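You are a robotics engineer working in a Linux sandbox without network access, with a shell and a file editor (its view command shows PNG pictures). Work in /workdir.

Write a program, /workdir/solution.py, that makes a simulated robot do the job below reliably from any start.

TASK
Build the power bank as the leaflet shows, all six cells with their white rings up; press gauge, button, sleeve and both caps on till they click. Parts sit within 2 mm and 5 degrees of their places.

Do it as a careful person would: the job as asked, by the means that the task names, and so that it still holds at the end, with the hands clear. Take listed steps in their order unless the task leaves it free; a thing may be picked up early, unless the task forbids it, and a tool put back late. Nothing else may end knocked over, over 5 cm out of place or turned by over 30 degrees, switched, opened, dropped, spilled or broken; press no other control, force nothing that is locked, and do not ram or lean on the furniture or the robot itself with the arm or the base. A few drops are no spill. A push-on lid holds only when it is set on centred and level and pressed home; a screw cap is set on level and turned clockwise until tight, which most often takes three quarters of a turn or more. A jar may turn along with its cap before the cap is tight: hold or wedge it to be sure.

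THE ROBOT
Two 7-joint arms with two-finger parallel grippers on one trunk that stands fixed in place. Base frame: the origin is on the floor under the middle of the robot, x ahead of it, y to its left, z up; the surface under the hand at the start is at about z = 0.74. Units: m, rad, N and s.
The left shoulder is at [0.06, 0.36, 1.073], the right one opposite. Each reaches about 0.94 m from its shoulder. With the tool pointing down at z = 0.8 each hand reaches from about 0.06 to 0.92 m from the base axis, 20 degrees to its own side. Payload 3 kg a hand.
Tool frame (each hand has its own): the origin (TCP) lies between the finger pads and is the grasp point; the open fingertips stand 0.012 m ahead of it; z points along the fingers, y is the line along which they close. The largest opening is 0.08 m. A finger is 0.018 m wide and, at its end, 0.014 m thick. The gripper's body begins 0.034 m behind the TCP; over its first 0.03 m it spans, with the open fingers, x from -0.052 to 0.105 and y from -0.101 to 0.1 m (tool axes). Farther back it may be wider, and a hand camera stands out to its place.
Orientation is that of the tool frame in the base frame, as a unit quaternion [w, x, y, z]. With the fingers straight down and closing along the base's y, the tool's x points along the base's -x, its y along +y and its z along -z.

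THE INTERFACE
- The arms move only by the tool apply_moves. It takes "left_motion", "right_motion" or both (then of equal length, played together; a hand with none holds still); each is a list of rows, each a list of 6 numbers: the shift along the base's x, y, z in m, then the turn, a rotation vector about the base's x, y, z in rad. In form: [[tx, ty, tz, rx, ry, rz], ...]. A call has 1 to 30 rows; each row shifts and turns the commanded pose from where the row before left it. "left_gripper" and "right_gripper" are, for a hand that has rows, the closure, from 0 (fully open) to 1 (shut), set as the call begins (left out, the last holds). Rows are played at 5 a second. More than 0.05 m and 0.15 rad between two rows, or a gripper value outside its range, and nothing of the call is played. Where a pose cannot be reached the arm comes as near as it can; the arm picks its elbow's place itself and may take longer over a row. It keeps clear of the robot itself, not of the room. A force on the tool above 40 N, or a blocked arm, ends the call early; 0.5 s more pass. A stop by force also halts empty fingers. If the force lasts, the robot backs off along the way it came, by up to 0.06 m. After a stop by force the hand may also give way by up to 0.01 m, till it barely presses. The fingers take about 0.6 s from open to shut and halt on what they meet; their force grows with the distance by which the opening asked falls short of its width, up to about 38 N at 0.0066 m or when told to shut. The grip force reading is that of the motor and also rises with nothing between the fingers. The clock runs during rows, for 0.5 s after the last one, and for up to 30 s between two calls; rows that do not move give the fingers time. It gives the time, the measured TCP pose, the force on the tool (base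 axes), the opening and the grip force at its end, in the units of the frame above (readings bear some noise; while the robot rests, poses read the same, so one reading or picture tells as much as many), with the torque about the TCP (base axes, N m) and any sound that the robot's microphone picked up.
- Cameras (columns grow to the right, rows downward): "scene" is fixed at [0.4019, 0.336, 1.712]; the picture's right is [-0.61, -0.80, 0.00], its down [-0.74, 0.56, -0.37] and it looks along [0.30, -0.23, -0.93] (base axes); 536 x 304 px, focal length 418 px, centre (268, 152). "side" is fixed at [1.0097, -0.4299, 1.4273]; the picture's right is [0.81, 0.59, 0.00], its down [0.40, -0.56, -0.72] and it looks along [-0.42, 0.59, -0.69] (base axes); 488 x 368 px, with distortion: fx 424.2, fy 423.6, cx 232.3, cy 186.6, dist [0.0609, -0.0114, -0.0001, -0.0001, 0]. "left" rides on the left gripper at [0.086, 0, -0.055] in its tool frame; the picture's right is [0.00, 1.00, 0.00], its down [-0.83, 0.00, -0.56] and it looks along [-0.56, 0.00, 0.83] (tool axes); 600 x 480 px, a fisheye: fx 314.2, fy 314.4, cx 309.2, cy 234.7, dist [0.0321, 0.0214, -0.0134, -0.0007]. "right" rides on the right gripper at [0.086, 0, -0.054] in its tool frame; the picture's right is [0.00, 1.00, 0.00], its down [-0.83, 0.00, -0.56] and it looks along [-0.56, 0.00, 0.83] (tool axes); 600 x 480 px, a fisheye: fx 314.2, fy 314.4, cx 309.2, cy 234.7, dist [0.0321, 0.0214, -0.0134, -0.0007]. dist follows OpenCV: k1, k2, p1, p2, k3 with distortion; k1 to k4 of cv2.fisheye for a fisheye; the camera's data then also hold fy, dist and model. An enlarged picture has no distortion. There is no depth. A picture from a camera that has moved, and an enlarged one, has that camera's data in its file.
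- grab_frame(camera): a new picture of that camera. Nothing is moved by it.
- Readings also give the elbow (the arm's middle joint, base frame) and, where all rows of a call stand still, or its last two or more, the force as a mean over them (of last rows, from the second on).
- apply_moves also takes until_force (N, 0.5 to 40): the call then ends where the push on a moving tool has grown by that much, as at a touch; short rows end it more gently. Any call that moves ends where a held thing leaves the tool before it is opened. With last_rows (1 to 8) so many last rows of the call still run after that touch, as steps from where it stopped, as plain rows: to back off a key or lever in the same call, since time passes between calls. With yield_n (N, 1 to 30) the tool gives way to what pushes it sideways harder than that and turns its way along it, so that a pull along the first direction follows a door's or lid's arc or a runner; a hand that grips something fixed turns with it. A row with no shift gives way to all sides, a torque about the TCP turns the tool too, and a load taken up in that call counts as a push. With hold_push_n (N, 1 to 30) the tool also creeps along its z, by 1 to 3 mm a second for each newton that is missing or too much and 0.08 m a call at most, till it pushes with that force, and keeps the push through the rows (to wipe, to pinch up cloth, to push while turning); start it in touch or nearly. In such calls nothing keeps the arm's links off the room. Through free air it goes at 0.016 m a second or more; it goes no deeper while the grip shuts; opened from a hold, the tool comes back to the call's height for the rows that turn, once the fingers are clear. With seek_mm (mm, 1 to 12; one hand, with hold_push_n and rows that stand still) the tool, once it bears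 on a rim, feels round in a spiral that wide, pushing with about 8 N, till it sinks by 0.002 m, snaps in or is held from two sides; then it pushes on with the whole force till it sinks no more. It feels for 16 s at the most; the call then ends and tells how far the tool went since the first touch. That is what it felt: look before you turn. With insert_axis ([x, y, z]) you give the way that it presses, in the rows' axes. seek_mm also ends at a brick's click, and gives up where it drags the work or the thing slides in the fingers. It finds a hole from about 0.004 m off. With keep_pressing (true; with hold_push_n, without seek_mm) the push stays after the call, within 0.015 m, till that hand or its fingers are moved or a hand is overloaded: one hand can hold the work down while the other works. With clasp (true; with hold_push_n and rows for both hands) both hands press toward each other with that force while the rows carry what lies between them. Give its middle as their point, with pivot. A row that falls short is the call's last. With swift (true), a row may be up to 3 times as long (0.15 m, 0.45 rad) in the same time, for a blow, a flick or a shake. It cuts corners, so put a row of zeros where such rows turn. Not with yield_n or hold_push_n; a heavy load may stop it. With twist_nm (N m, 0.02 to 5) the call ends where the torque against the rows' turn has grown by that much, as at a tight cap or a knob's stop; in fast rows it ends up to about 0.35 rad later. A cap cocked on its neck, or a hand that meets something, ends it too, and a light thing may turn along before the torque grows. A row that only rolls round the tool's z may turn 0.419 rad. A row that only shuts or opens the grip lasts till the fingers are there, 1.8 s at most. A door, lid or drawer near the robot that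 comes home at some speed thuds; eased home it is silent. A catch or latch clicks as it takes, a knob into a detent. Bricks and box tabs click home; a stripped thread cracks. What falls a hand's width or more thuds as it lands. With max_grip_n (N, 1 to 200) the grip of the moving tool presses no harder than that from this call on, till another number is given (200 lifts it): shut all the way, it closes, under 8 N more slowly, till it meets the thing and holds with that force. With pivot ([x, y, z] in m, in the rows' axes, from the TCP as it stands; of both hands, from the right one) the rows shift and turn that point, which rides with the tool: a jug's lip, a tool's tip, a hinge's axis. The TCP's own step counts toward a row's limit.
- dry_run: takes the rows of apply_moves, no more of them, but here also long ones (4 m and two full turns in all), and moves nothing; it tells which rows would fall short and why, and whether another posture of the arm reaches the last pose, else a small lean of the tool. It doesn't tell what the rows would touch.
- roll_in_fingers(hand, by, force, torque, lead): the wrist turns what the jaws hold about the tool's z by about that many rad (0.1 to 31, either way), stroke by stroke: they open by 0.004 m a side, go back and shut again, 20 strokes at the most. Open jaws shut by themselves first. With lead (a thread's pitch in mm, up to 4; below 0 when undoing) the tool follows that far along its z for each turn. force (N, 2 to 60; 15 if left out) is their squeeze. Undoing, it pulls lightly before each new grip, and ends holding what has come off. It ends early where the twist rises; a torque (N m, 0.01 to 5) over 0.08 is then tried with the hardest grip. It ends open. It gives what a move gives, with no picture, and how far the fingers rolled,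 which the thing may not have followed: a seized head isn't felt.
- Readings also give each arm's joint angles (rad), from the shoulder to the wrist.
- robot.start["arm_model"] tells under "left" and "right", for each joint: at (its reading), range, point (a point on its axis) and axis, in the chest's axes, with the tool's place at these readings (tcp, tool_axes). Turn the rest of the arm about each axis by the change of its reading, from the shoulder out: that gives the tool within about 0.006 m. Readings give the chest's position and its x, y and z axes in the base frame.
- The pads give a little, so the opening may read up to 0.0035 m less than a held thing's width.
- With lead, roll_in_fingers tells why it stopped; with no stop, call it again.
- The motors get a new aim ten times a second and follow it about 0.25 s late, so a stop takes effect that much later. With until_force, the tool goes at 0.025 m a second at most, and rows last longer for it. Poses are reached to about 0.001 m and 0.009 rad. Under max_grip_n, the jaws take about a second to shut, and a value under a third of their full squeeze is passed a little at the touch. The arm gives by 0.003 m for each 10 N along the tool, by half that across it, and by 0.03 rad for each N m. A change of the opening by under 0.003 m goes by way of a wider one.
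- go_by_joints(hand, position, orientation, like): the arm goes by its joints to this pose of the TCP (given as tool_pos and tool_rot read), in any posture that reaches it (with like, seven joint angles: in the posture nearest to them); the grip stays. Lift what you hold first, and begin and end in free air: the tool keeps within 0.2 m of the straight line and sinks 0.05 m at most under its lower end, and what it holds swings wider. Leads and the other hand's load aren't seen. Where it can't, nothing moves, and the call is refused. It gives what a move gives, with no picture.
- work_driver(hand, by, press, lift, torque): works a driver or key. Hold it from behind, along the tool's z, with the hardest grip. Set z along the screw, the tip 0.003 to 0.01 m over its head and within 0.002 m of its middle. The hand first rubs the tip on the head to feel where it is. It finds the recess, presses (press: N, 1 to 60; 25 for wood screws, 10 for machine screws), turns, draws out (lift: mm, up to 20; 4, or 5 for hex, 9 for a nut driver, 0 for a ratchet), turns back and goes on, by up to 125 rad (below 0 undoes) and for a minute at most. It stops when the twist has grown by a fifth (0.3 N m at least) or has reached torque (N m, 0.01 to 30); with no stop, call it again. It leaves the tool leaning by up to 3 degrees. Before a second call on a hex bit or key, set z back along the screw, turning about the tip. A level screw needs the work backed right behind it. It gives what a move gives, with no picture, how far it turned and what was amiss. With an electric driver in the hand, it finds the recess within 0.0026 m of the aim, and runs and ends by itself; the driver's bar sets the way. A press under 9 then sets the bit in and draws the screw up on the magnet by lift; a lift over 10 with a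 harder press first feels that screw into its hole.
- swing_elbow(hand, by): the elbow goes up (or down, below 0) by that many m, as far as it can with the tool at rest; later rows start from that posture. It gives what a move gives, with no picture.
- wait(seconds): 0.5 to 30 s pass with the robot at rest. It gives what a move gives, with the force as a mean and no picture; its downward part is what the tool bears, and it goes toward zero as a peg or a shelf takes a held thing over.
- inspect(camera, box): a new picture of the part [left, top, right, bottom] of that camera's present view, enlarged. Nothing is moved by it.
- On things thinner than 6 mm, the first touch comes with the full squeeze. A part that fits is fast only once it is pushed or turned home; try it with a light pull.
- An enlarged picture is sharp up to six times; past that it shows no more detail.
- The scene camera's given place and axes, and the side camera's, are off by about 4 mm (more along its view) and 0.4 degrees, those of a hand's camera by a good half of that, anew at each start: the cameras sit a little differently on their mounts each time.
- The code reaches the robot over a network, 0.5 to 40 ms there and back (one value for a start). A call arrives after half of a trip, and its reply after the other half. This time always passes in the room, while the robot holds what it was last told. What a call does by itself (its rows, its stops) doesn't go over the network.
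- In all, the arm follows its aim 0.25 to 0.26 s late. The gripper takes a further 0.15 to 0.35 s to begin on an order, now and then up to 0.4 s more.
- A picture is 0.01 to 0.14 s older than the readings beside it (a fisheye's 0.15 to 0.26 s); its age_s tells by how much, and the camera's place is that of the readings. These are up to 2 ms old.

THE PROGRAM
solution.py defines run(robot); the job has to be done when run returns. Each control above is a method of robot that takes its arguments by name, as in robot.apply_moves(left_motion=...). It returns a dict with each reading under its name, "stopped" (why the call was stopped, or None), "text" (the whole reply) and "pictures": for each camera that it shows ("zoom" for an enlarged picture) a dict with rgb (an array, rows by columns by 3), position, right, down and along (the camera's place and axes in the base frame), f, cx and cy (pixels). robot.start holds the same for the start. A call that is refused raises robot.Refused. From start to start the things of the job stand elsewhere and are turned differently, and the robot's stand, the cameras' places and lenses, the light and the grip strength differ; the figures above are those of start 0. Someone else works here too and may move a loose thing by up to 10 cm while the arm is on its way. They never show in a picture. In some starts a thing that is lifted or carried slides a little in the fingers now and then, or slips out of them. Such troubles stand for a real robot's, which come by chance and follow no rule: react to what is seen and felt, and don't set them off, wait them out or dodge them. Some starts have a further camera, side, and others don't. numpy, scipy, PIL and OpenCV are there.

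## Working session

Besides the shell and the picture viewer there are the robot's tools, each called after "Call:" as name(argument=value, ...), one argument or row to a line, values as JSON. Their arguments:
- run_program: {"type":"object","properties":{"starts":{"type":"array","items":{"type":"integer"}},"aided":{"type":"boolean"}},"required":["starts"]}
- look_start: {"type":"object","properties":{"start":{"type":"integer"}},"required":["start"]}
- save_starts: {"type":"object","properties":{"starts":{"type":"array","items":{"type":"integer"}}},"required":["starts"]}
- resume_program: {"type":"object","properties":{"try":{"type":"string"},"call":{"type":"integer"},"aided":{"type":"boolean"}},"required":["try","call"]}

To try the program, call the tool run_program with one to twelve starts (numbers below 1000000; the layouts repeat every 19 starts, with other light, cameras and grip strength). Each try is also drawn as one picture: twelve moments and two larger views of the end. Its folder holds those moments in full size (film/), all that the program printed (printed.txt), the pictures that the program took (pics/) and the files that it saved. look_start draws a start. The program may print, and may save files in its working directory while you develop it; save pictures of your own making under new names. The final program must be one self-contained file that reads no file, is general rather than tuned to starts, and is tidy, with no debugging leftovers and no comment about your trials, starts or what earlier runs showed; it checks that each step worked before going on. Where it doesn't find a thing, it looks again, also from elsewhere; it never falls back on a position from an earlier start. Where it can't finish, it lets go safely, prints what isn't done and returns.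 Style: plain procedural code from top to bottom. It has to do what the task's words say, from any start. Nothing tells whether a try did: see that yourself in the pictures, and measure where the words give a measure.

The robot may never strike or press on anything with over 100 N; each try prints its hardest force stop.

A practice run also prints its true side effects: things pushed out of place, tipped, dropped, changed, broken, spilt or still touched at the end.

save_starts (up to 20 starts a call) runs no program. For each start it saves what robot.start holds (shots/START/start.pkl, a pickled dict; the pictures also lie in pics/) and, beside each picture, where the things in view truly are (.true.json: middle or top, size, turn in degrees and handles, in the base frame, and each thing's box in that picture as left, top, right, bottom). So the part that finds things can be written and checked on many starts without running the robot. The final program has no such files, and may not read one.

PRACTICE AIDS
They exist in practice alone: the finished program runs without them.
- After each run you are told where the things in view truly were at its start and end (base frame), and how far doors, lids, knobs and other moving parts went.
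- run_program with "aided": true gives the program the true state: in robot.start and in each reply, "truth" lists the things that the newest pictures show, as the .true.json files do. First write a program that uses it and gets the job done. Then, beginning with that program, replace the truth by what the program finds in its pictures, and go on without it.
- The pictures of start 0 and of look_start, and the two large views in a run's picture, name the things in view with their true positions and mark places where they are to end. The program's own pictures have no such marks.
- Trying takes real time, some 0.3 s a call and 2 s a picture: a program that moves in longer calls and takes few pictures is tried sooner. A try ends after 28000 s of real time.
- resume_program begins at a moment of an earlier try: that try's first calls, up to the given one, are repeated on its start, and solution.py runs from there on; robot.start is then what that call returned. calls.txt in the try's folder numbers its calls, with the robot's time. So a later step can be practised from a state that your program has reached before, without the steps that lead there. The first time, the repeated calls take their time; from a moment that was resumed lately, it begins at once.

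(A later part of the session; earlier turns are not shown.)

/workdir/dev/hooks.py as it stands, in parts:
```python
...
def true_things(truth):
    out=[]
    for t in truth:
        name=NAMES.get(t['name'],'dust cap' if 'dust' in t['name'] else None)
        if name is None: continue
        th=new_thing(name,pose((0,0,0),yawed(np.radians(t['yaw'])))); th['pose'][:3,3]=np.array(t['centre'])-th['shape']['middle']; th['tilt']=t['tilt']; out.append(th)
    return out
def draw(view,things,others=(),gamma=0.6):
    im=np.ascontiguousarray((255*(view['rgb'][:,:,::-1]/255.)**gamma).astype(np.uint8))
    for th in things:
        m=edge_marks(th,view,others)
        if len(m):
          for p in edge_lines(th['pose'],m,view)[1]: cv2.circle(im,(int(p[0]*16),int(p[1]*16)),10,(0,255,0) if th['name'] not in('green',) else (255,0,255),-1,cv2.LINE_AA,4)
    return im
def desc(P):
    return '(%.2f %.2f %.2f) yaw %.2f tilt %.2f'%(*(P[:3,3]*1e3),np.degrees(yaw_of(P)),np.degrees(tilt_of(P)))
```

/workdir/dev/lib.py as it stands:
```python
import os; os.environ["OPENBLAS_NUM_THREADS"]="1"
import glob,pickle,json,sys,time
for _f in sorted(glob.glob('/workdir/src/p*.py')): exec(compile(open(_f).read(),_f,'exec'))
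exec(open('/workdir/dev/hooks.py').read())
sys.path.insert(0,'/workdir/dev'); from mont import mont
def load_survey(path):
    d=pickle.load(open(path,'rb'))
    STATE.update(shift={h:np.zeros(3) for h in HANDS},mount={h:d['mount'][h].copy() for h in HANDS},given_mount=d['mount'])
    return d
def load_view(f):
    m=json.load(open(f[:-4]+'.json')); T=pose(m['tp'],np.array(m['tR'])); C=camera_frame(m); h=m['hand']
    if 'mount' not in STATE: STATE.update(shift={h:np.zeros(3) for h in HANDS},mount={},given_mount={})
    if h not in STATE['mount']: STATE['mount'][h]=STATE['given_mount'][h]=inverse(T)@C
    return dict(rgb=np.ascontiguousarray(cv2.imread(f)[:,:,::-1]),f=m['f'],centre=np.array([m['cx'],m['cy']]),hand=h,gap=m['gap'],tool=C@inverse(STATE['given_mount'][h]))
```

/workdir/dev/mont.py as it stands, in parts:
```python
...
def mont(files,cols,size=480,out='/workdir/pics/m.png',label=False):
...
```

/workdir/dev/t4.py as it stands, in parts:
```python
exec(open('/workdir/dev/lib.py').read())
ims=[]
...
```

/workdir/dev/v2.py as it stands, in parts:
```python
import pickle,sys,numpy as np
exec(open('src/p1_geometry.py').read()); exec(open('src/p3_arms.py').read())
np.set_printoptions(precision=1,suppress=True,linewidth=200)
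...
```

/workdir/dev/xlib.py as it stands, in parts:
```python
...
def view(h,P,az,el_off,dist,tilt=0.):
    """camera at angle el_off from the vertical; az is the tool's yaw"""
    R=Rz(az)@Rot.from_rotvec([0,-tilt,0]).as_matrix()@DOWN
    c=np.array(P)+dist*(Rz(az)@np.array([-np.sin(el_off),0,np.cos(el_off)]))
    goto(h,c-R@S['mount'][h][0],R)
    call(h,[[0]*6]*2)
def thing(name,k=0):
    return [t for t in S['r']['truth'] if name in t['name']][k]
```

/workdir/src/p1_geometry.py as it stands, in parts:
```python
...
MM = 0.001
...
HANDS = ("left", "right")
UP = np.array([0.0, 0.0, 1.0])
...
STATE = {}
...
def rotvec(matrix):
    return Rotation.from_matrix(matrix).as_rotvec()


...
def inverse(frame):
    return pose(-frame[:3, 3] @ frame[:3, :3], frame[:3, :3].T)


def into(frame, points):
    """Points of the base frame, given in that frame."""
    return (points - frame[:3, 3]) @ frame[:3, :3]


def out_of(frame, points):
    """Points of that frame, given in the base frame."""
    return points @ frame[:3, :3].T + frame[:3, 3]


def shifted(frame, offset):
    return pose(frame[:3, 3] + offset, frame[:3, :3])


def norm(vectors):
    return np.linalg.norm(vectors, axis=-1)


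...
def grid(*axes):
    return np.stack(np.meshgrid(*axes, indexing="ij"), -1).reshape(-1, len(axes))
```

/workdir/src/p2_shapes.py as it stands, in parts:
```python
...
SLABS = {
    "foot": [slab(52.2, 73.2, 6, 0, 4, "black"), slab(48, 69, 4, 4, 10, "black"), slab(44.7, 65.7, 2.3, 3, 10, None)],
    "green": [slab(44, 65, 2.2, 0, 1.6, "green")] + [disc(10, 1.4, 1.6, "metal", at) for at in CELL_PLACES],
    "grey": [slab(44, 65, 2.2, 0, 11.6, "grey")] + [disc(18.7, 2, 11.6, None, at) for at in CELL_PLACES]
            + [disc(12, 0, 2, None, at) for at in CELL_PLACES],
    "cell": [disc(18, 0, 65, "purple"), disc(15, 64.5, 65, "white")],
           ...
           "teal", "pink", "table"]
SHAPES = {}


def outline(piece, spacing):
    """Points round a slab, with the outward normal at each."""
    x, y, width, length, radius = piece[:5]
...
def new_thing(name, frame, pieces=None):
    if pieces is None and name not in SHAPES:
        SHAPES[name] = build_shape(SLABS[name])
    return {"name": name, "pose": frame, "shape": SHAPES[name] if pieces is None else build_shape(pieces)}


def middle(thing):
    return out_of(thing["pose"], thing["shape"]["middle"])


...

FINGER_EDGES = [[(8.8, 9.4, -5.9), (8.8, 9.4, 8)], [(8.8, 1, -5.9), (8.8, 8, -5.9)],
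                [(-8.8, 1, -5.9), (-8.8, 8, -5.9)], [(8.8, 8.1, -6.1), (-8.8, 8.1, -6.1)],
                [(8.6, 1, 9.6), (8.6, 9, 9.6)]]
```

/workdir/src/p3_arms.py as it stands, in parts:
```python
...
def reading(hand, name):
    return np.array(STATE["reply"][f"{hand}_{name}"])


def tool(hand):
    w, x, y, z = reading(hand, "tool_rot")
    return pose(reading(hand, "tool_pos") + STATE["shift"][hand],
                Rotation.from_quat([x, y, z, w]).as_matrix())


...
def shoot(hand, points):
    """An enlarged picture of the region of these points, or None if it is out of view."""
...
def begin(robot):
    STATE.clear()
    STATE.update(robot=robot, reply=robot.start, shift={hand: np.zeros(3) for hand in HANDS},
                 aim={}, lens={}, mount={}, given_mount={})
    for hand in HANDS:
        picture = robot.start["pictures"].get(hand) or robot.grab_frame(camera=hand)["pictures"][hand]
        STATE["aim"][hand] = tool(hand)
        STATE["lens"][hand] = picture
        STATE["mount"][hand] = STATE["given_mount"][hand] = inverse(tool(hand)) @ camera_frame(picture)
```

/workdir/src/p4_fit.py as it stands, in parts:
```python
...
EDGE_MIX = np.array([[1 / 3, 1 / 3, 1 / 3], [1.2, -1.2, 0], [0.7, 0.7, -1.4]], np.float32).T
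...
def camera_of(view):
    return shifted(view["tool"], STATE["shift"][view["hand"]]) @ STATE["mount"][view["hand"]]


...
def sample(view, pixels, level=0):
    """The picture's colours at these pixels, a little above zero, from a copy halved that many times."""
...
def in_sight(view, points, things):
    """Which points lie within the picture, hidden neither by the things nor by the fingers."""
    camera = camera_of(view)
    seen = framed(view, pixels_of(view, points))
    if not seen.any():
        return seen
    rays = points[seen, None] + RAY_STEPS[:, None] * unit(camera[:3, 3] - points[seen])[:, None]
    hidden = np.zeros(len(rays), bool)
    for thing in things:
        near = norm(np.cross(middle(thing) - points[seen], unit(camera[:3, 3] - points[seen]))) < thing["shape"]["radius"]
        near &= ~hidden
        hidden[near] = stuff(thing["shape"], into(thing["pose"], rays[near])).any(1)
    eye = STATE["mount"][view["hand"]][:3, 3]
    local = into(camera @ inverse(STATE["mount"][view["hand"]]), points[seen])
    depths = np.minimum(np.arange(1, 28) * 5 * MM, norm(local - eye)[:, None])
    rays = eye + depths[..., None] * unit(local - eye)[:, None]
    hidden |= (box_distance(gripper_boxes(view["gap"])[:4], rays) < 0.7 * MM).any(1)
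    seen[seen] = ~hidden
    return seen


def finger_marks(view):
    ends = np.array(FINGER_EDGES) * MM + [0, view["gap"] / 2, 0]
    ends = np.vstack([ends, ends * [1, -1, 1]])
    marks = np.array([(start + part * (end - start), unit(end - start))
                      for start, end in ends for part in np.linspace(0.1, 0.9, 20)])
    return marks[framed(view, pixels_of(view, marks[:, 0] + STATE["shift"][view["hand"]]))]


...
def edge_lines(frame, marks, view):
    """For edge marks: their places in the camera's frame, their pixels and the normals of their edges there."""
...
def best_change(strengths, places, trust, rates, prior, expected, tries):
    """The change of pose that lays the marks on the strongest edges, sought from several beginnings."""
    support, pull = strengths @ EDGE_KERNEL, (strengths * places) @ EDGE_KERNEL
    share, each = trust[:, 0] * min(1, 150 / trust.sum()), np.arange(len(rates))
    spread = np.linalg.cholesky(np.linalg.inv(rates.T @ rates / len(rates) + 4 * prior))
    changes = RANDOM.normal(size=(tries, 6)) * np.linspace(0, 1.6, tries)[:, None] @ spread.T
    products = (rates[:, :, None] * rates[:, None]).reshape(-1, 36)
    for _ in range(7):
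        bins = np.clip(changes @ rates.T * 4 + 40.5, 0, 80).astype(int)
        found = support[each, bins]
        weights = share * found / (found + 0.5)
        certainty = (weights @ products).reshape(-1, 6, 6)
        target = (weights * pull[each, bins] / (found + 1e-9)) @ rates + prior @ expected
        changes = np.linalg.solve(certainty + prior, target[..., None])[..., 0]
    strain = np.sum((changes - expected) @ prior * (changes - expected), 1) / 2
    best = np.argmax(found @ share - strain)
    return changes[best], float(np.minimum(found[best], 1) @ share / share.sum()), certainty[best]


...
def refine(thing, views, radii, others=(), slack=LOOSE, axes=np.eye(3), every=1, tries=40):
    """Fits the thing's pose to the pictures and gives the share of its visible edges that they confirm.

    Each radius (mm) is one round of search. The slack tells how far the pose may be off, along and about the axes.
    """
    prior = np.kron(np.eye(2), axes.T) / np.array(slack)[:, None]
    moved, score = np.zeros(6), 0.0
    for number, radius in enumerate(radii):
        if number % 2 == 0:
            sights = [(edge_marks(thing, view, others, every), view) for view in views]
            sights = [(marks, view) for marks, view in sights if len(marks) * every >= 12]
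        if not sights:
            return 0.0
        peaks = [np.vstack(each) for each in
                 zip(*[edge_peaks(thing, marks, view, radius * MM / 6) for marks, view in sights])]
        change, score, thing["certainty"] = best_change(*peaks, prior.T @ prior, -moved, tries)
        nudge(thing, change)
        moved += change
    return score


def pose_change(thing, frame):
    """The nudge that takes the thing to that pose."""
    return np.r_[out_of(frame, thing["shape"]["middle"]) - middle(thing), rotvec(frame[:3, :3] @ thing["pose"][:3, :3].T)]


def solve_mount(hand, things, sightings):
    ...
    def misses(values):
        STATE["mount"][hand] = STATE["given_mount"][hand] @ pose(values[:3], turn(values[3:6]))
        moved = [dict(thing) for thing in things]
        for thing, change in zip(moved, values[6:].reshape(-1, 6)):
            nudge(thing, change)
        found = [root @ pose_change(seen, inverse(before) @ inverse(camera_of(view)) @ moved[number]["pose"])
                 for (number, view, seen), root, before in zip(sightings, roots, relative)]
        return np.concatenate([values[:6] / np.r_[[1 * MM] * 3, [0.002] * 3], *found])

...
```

View /workdir/pics/m.png

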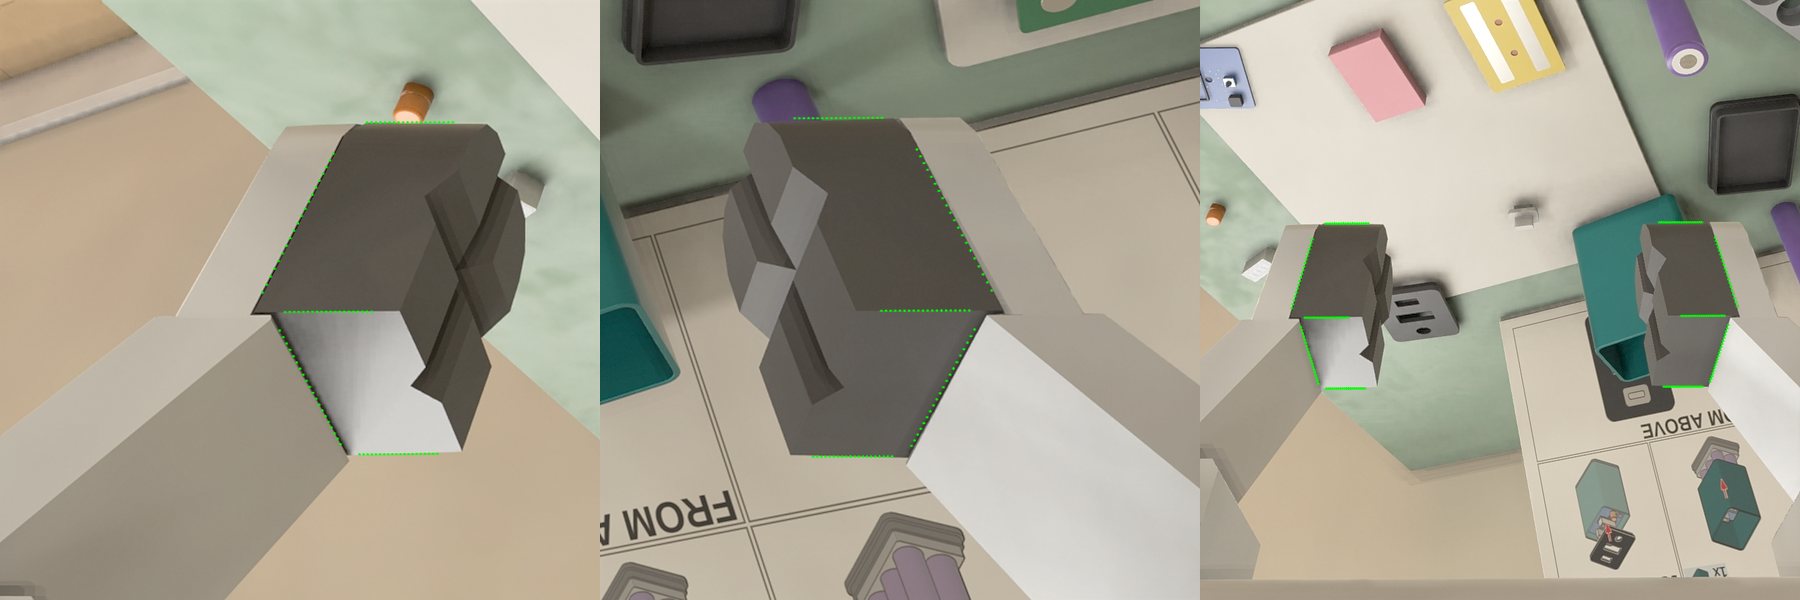

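```bash
cd /workdir && python3 - <<'E'
s=open('src/p2_shapes.py').read()
s=s[:s.index('\n\nFINGER_EDGES')]
s=s.replace('''SHAPES = {}
''','''SHAPES = {}
FINGER_EDGES = [[(8.85, 9.37, -5.82), (8.73, 9.34, 8.08)], [(8.85, 1, -5.82), (8.85, 8, -5.82)],
                [(-8.54, 1, -5.97), (-8.54, 8, -5.97)], [(8.85, 7.95, -6.21), (-8.75, 7.81, -6.37)],
                [(8.31, 1, 9.67), (8.31, 9, 9.67)]]
''')
open('src/p2_shapes.py','w').write(s)
s=open('src/p4_fit.py').read()
s=s[:s.index('def pose_change')]
s=s.replace('''    return shifted(view["tool"], STATE["shift"][view["hand"]]) @ STATE["mount"][view["hand"]]''','''    return view["tool"] @ STATE["mount"][view["hand"]]''')
s=s.replace(''' + STATE["shift"][view["hand"]]''','')
s=s.replace('''local = into(camera @ inverse(STATE["mount"][view["hand"]]), points[seen])''','''local = into(view["tool"], points[seen])''')
s=s.replace('change, score, thing["certainty"] = best_change','change, score = best_change').replace(', certainty[best]','')
s+='''def fit_mount(hand, views):
    """Corrects the camera's mount by where it sees the open fingers."""
    fingers = {"name": "fingers", "pose": np.eye(4), "shape": {"middle": np.zeros(3)}}
    views = [dict(view, tool=np.eye(4), gap=0.08) for view in views]
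    score = refine(fingers, views, (7, 5, 3, 1.5, 0.7, 0.4), slack=[2.5 * MM] * 3 + [0.003] * 3, tries=150)
    STATE["mount"][hand] = inverse(fingers["pose"]) @ STATE["mount"][hand]
    return score


def calibrate(hand):
    return fit_mount(hand, [shoot(hand, out_of(tool(hand), grid([-12, 12], [34 * side, 58 * side], [-9, 14]) * MM))
                            for side in (-1, 1)])
'''
open('src/p4_fit.py','w').write(s)
s=open('src/p3_arms.py').read()
s=s.replace('''reading(hand, "tool_pos") + STATE["shift"][hand],
                Rotation''','''reading(hand, "tool_pos"), Rotation''').replace('''shift={hand: np.zeros(3) for hand in HANDS},
                 aim''','aim')
open('src/p3_arms.py','w').write(s)
E
cat > dev/dims.py <<'E'
exec(open('/workdir/dev/lib.py').read())
def setup(s=2):
    d=load_survey(f'/workdir/runs/010_start{s}/survey.pkl'); W=true_things(d['truth'])
    for h in HANDS:
        sc=fit_mount(h,[v for v in d['V'] if v['kind']=='finger' and v['hand']==h][:2]); e=inverse(STATE['given_mount'][h])@STATE['mount'][h]
        print(s,h,'%.2f'%sc,e[:3,3]*1e3,rotvec(e[:3,:3])*1e3)
    return {t['name']:t for t in W}
def views(tag): return [load_view(f) for f in sorted(glob.glob(f'/workdir/runs/003_start2/{tag}_?.png'))]
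def rim_scan(TV,pieces,z,rng=0.6,zr=1.0,others=(),round_=False):
    data=[]
    for th,v in TV:
        for pc in pieces:
            p,n=outline(pc,0.6 if pc[2]>15 else 0.25); P=np.c_[p,np.full(len(p),z)]*MM; N=np.c_[n,0*n[:,0]]
            sgn=1 if pc[7] else -1
            up=1 if z>=pc[6] or not pc[7] else 0.3
            ok=in_sight(v,out_of(th['pose'],P+.3*MM*(sgn*N+UP*up)),[th,*others])
            if ok.sum(): data.append((th,v,P[ok],N[ok]))
    D=grid(np.arange(-rng,rng+.01,.05),np.arange(-rng,rng+.01,.05),np.arange(-zr,zr+.01,.1))
    if round_: D=D[np.abs(D[:,0]-D[:,1])<1e-6]
    tot=np.zeros(len(D)); cnt=0
    for th,v,P,N in data:
        m=np.stack([P,np.c_[-N[:,1],N[:,0],N[:,2]]],1); loc,px,nr=edge_lines(th['pose'],m,v)
        J=np.stack([((edge_lines(th['pose'],m+np.stack([e*1e-4,0*e],1),v)[1]-px)*nr).sum(1)*10 for e in (N*[1,0,0],N*[0,1,0],0*N+UP)],1)
        s=np.arange(-40,40.01,.25); pr=sample(v,px[:,None]+s[:,None]*nr[:,None]); sl=np.sqrt(np.minimum(norm((pr[:,4:]-pr[:,:-4])/pr[:,120:200].mean(1,keepdims=True)@EDGE_MIX),.8))
        for i in range(0,len(P),50):
            b=np.clip((D@J[i:i+50].T+39.5)*4+.5,0,sl.shape[1]-1).astype(int); tot+=sl[np.arange(i,min(i+50,len(P))),b].sum(1)
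        cnt+=len(P)
    if not cnt: return 'unseen'
    k=tot.argmax(); pc=pieces[0]
    return '%.2f x %.2f z %.2f (q %.2f, n %d)'%(pc[2]+2*D[k,0],pc[3]+2*D[k,1],z+D[k,2],tot[k]/cnt,cnt)
def report(TV,pieces,**k):
    groups={}
    for pc in pieces: groups.setdefault(pc[2:],[]).append(pc)
    for key,g in groups.items():
        print('  ',key,' | '.join(rim_scan(TV,g,z,round_=key[0]==key[1],**k) for z in (key[3:5] if key[4]-key[3]>.6 else key[4:5])))
def study(n,P,V,pieces=None,rep=True,rad=(4,2.5,1.5,.7),**k):
    pieces=pieces or SLABS[n]; th=new_thing(n,P,pieces)
    sc=refine(th,V,rad,slack=[3*MM,3*MM,1*MM,.01,.01,.05],tries=150); TV=[]; scs=[]
    for v in V:
        c=dict(th); scs.append(refine(c,[v],(1,.5,.3),slack=[.5*MM]*3+[.004]*3)); TV.append((c,v))
    print(n,V[0]['hand'],'%.2f'%sc,desc(th['pose']),np.array(scs),np.array([norm(middle(c)-middle(th)) for c,v in TV])*1e3)
    if rep: report(TV,pieces,**k)
    return [draw(v,[c]) for c,v in TV]
E
cat > dev/t2.py <<'E'
exec(open('/workdir/dev/dims.py').read())
for s in (0,1,7): setup(s)
T=setup(); ims=[]
for n,tag in (('green',)*2,('grey',)*2,('foot',)*2,('red',)*2,('blue',)*2,('top cap','topcap'),('gauge',)*2,('button',)*2):
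    im=study(n,T[n]['pose'],views(tag))
    if n in ('blue','top cap','gauge','button'): ims+=im[1:]
mont(ims,3,560)
E
time python3 dev/t2.py
```

```text
0 left 0.93 [-1.97 -1.22 -0.98] [-0.39  3.96  2.95]
0 right 0.84 [-0.77 -1.16  1.48] [ 2.11 -2.76  0.57]
1 left 0.86 [1.39 0.76 2.8 ] [-1.54 -1.21 -0.4 ]
1 right 0.75 [-0.06 -1.47 -0.49] [1.1  3.21 5.37]
7 left 0.87 [-0.67 -0.93 -0.61] [ 1.24  2.44 -4.03]
7 right 0.81 [ 3.02 -0.72  2.5 ] [ 0.12 -2.38  0.32]
2 left 0.89 [-0.67  2.76  0.5 ] [-0.01  5.16 -0.17]
2 right 0.80 [-2.17 -2.05  1.57] [ 1.2  -2.7   3.78]
green left 0.38 (785.53 255.00 754.49) yaw -90.12 tilt 0.70 [0.78 0.64 0.48 0.63] [1.3  1.95 1.12 1.19]
   (44, 65, 2.2, 0, 1.6, 'green') 44.30 x 64.70 z -0.10 (q 0.38, n 924) | 43.90 x 65.00 z 1.50 (q 0.41, n 1432)
   (10, 10, 5.0, 1.4, 1.6, 'metal') 10.10 x 10.10 z 1.90 (q 0.50, n 3072)
grey left 0.33 (785.42 331.95 745.47) yaw -89.92 tilt 0.12 [0.67 0.6  0.61 0.57] [0.18 0.48 1.25 1.12]
   (44, 65, 2.2, 0, 11.6, 'grey') 44.30 x 64.90 z -0.30 (q 0.28, n 512) | 44.00 x 65.00 z 11.60 (q 0.34, n 1432)
   (18.7, 18.7, 9.35, 2, 11.6, None) 18.60 x 18.60 z 3.00 (q 0.31, n 1141) | 18.80 x 18.80 z 11.60 (q 0.53, n 2400)
   (12, 12, 6.0, 0, 2, None) 12.30 x 12.30 z 1.00 (q 0.28, n 2142) | 12.20 x 12.20 z 1.20 (q 0.29, n 2446)
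foot left 0.42 (780.59 150.27 740.06) yaw -85.15 tilt 0.07 [0.59 0.51 0.42 0.43] [0.64 0.85 0.53 0.3 ]
   (52.2, 73.2, 6, 0, 4, 'black') 52.60 x 73.30 z 0.60 (q 0.32, n 682) | 51.70 x 73.00 z 5.00 (q 0.31, n 1215)
   (48, 69, 4, 4, 10, 'black') 46.80 x 69.20 z 3.00 (q 0.31, n 553) | 48.10 x 69.10 z 10.00 (q 0.34, n 1528)
   (44.7, 65.7, 2.3, 3, 10, None) 45.20 x 65.50 z 3.30 (q 0.36, n 1062) | 44.80 x 65.70 z 10.00 (q 0.39, n 1464)
red left 0.42 (771.62 420.30 745.65) yaw -136.40 tilt 0.20 [0.82 0.69 0.77 0.72] [0.59 0.17 1.16 1.09]
   (44, 65, 2.2, 0, 9.6, 'red') 44.00 x 65.10 z 0.30 (q 0.53, n 583) | 44.00 x 65.00 z 9.60 (q 0.52, n 1432)
   (11.75, 11.75, 5.875, 0, 9.6, None) 12.95 x 12.95 z 1.00 (q 0.25, n 1397) | 11.95 x 11.95 z 9.60 (q 0.53, n 3552)
   (3, 3, 1.5, 9.6, 16, 'red') 2.80 x 2.80 z 9.70 (q 0.35, n 213) | 1.80 x 1.80 z 15.20 (q 0.27, n 320)
blue left 0.51 (717.59 229.28 745.12) yaw -1.18 tilt 0.18 [0.77 0.68 0.3  0.5 ] [0.23 0.08 0.09 0.86]
   (43, 64, 2.2, 0, 1.6, 'blue') 43.00 x 64.40 z 0.50 (q 0.42, n 831) | 43.10 x 64.00 z 1.50 (q 0.40, n 1371)
   (29.2, 15, 0, 1.6, 5, 'black') 29.20 x 15.30 z 2.00 (q 0.41, n 396) | 28.00 x 15.00 z 4.90 (q 0.38, n 592)
   (26.9, 12.8, 0, 1.6, 5, None) 26.60 x 12.80 z 2.00 (q 0.41, n 358) | 27.70 x 12.70 z 4.90 (q 0.39, n 528)
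   (15.5, 8, 0, 1.6, 12.8, 'metal') 14.80 x 7.80 z 1.90 (q 0.33, n 160) | 15.30 x 8.00 z 12.70 (q 0.48, n 312)
   (12.7, 5.4, 0, 1.6, 12.8, None) 13.10 x 5.70 z 1.70 (q 0.49, n 90) | 12.90 x 5.40 z 12.70 (q 0.48, n 584)
   (6.1, 6.1, 0, 1.6, 4.8, 'metal') 5.20 x 5.20 z 1.20 (q 0.35, n 228) | 6.10 x 6.10 z 4.60 (q 0.51, n 384)
   (3.3, 3.3, 1.65, 4.8, 7, 'black') 3.30 x 3.30 z 4.80 (q 0.51, n 122) | 3.40 x 3.40 z 6.00 (q 0.41, n 176)
   (7, 7, 0, 1.6, 5.2, 'black') 6.40 x 6.40 z 1.40 (q 0.39, n 240) | 6.90 x 6.90 z 5.00 (q 0.35, n 448)
   (3.75, 3.75, 1.875, 0, 1.6, None) 3.75 x 3.75 z 0.50 (q 0.39, n 234) | 3.85 x 3.85 z 1.60 (q 0.41, n 358)
top cap right 0.41 (704.56 -201.24 741.57) yaw -78.64 tilt 0.21 [0.44 0.46 0.53 0.49] [0.94 0.52 0.91 0.78]
   (48, 69, 4, 0, 4, 'black') 48.90 x 70.10 z 0.70 (q 0.41, n 308) | unseen
   (52.2, 73.2, 6, 4, 7, 'black') 52.00 x 73.10 z 3.60 (q 0.38, n 691) | 52.20 x 73.10 z 7.00 (q 0.38, n 1608)
   (11, 11, 5.5, 0, 7, None) 11.40 x 11.40 z -0.00 (q 0.23, n 293) | 11.40 x 11.40 z 7.00 (q 0.46, n 560)
   (27, 13, 0.5, 0, 7, None) 28.20 x 11.80 z -1.00 (q 0.27, n 249) | 27.30 x 13.40 z 6.90 (q 0.45, n 520)
   (15.5, 8, 0.5, 0, 7, None) 14.30 x 6.80 z -1.00 (q 0.37, n 125) | 16.70 x 9.20 z 6.80 (q 0.53, n 304)
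gauge right 0.63 (838.45 -106.38 746.16) yaw 170.43 tilt 0.14 [0.4  0.72 0.73 0.38] [1.14 1.13 1.23 1.02]
   (26, 12, 0.5, 0, 10, 'white') 25.90 x 11.90 z -0.20 (q 0.35, n 255) | 25.00 x 11.10 z 10.00 (q 0.51, n 496)
   (24.9, 11, 0, 9.8, 10, 'black') 25.00 x 11.10 z 10.00 (q 0.54, n 480)
   (3.65, 5.1, 0, 9.8, 10, 'metal') 3.55 x 5.00 z 10.10 (q 0.39, n 1120)
button right 0.51 (567.05 -16.54 741.14) yaw 90.95 tilt 0.84 [0.57 0.41 0.38 0.32] [0.67 1.34 0.49 1.15]
   (9.7, 9.7, 2.9, 0, 4, 'orange') 9.90 x 9.90 z 0.30 (q 0.39, n 338) | 9.80 x 9.80 z 4.20 (q 0.41, n 362)
   (9.8, 9.8, 4.9, 4, 11, 'orange') 10.00 x 10.00 z 3.70 (q 0.45, n 291) | 8.70 x 8.70 z 10.30 (q 0.38, n 496)
real	0m16.947s
user	0m16.401s
sys	0m0.757s
```

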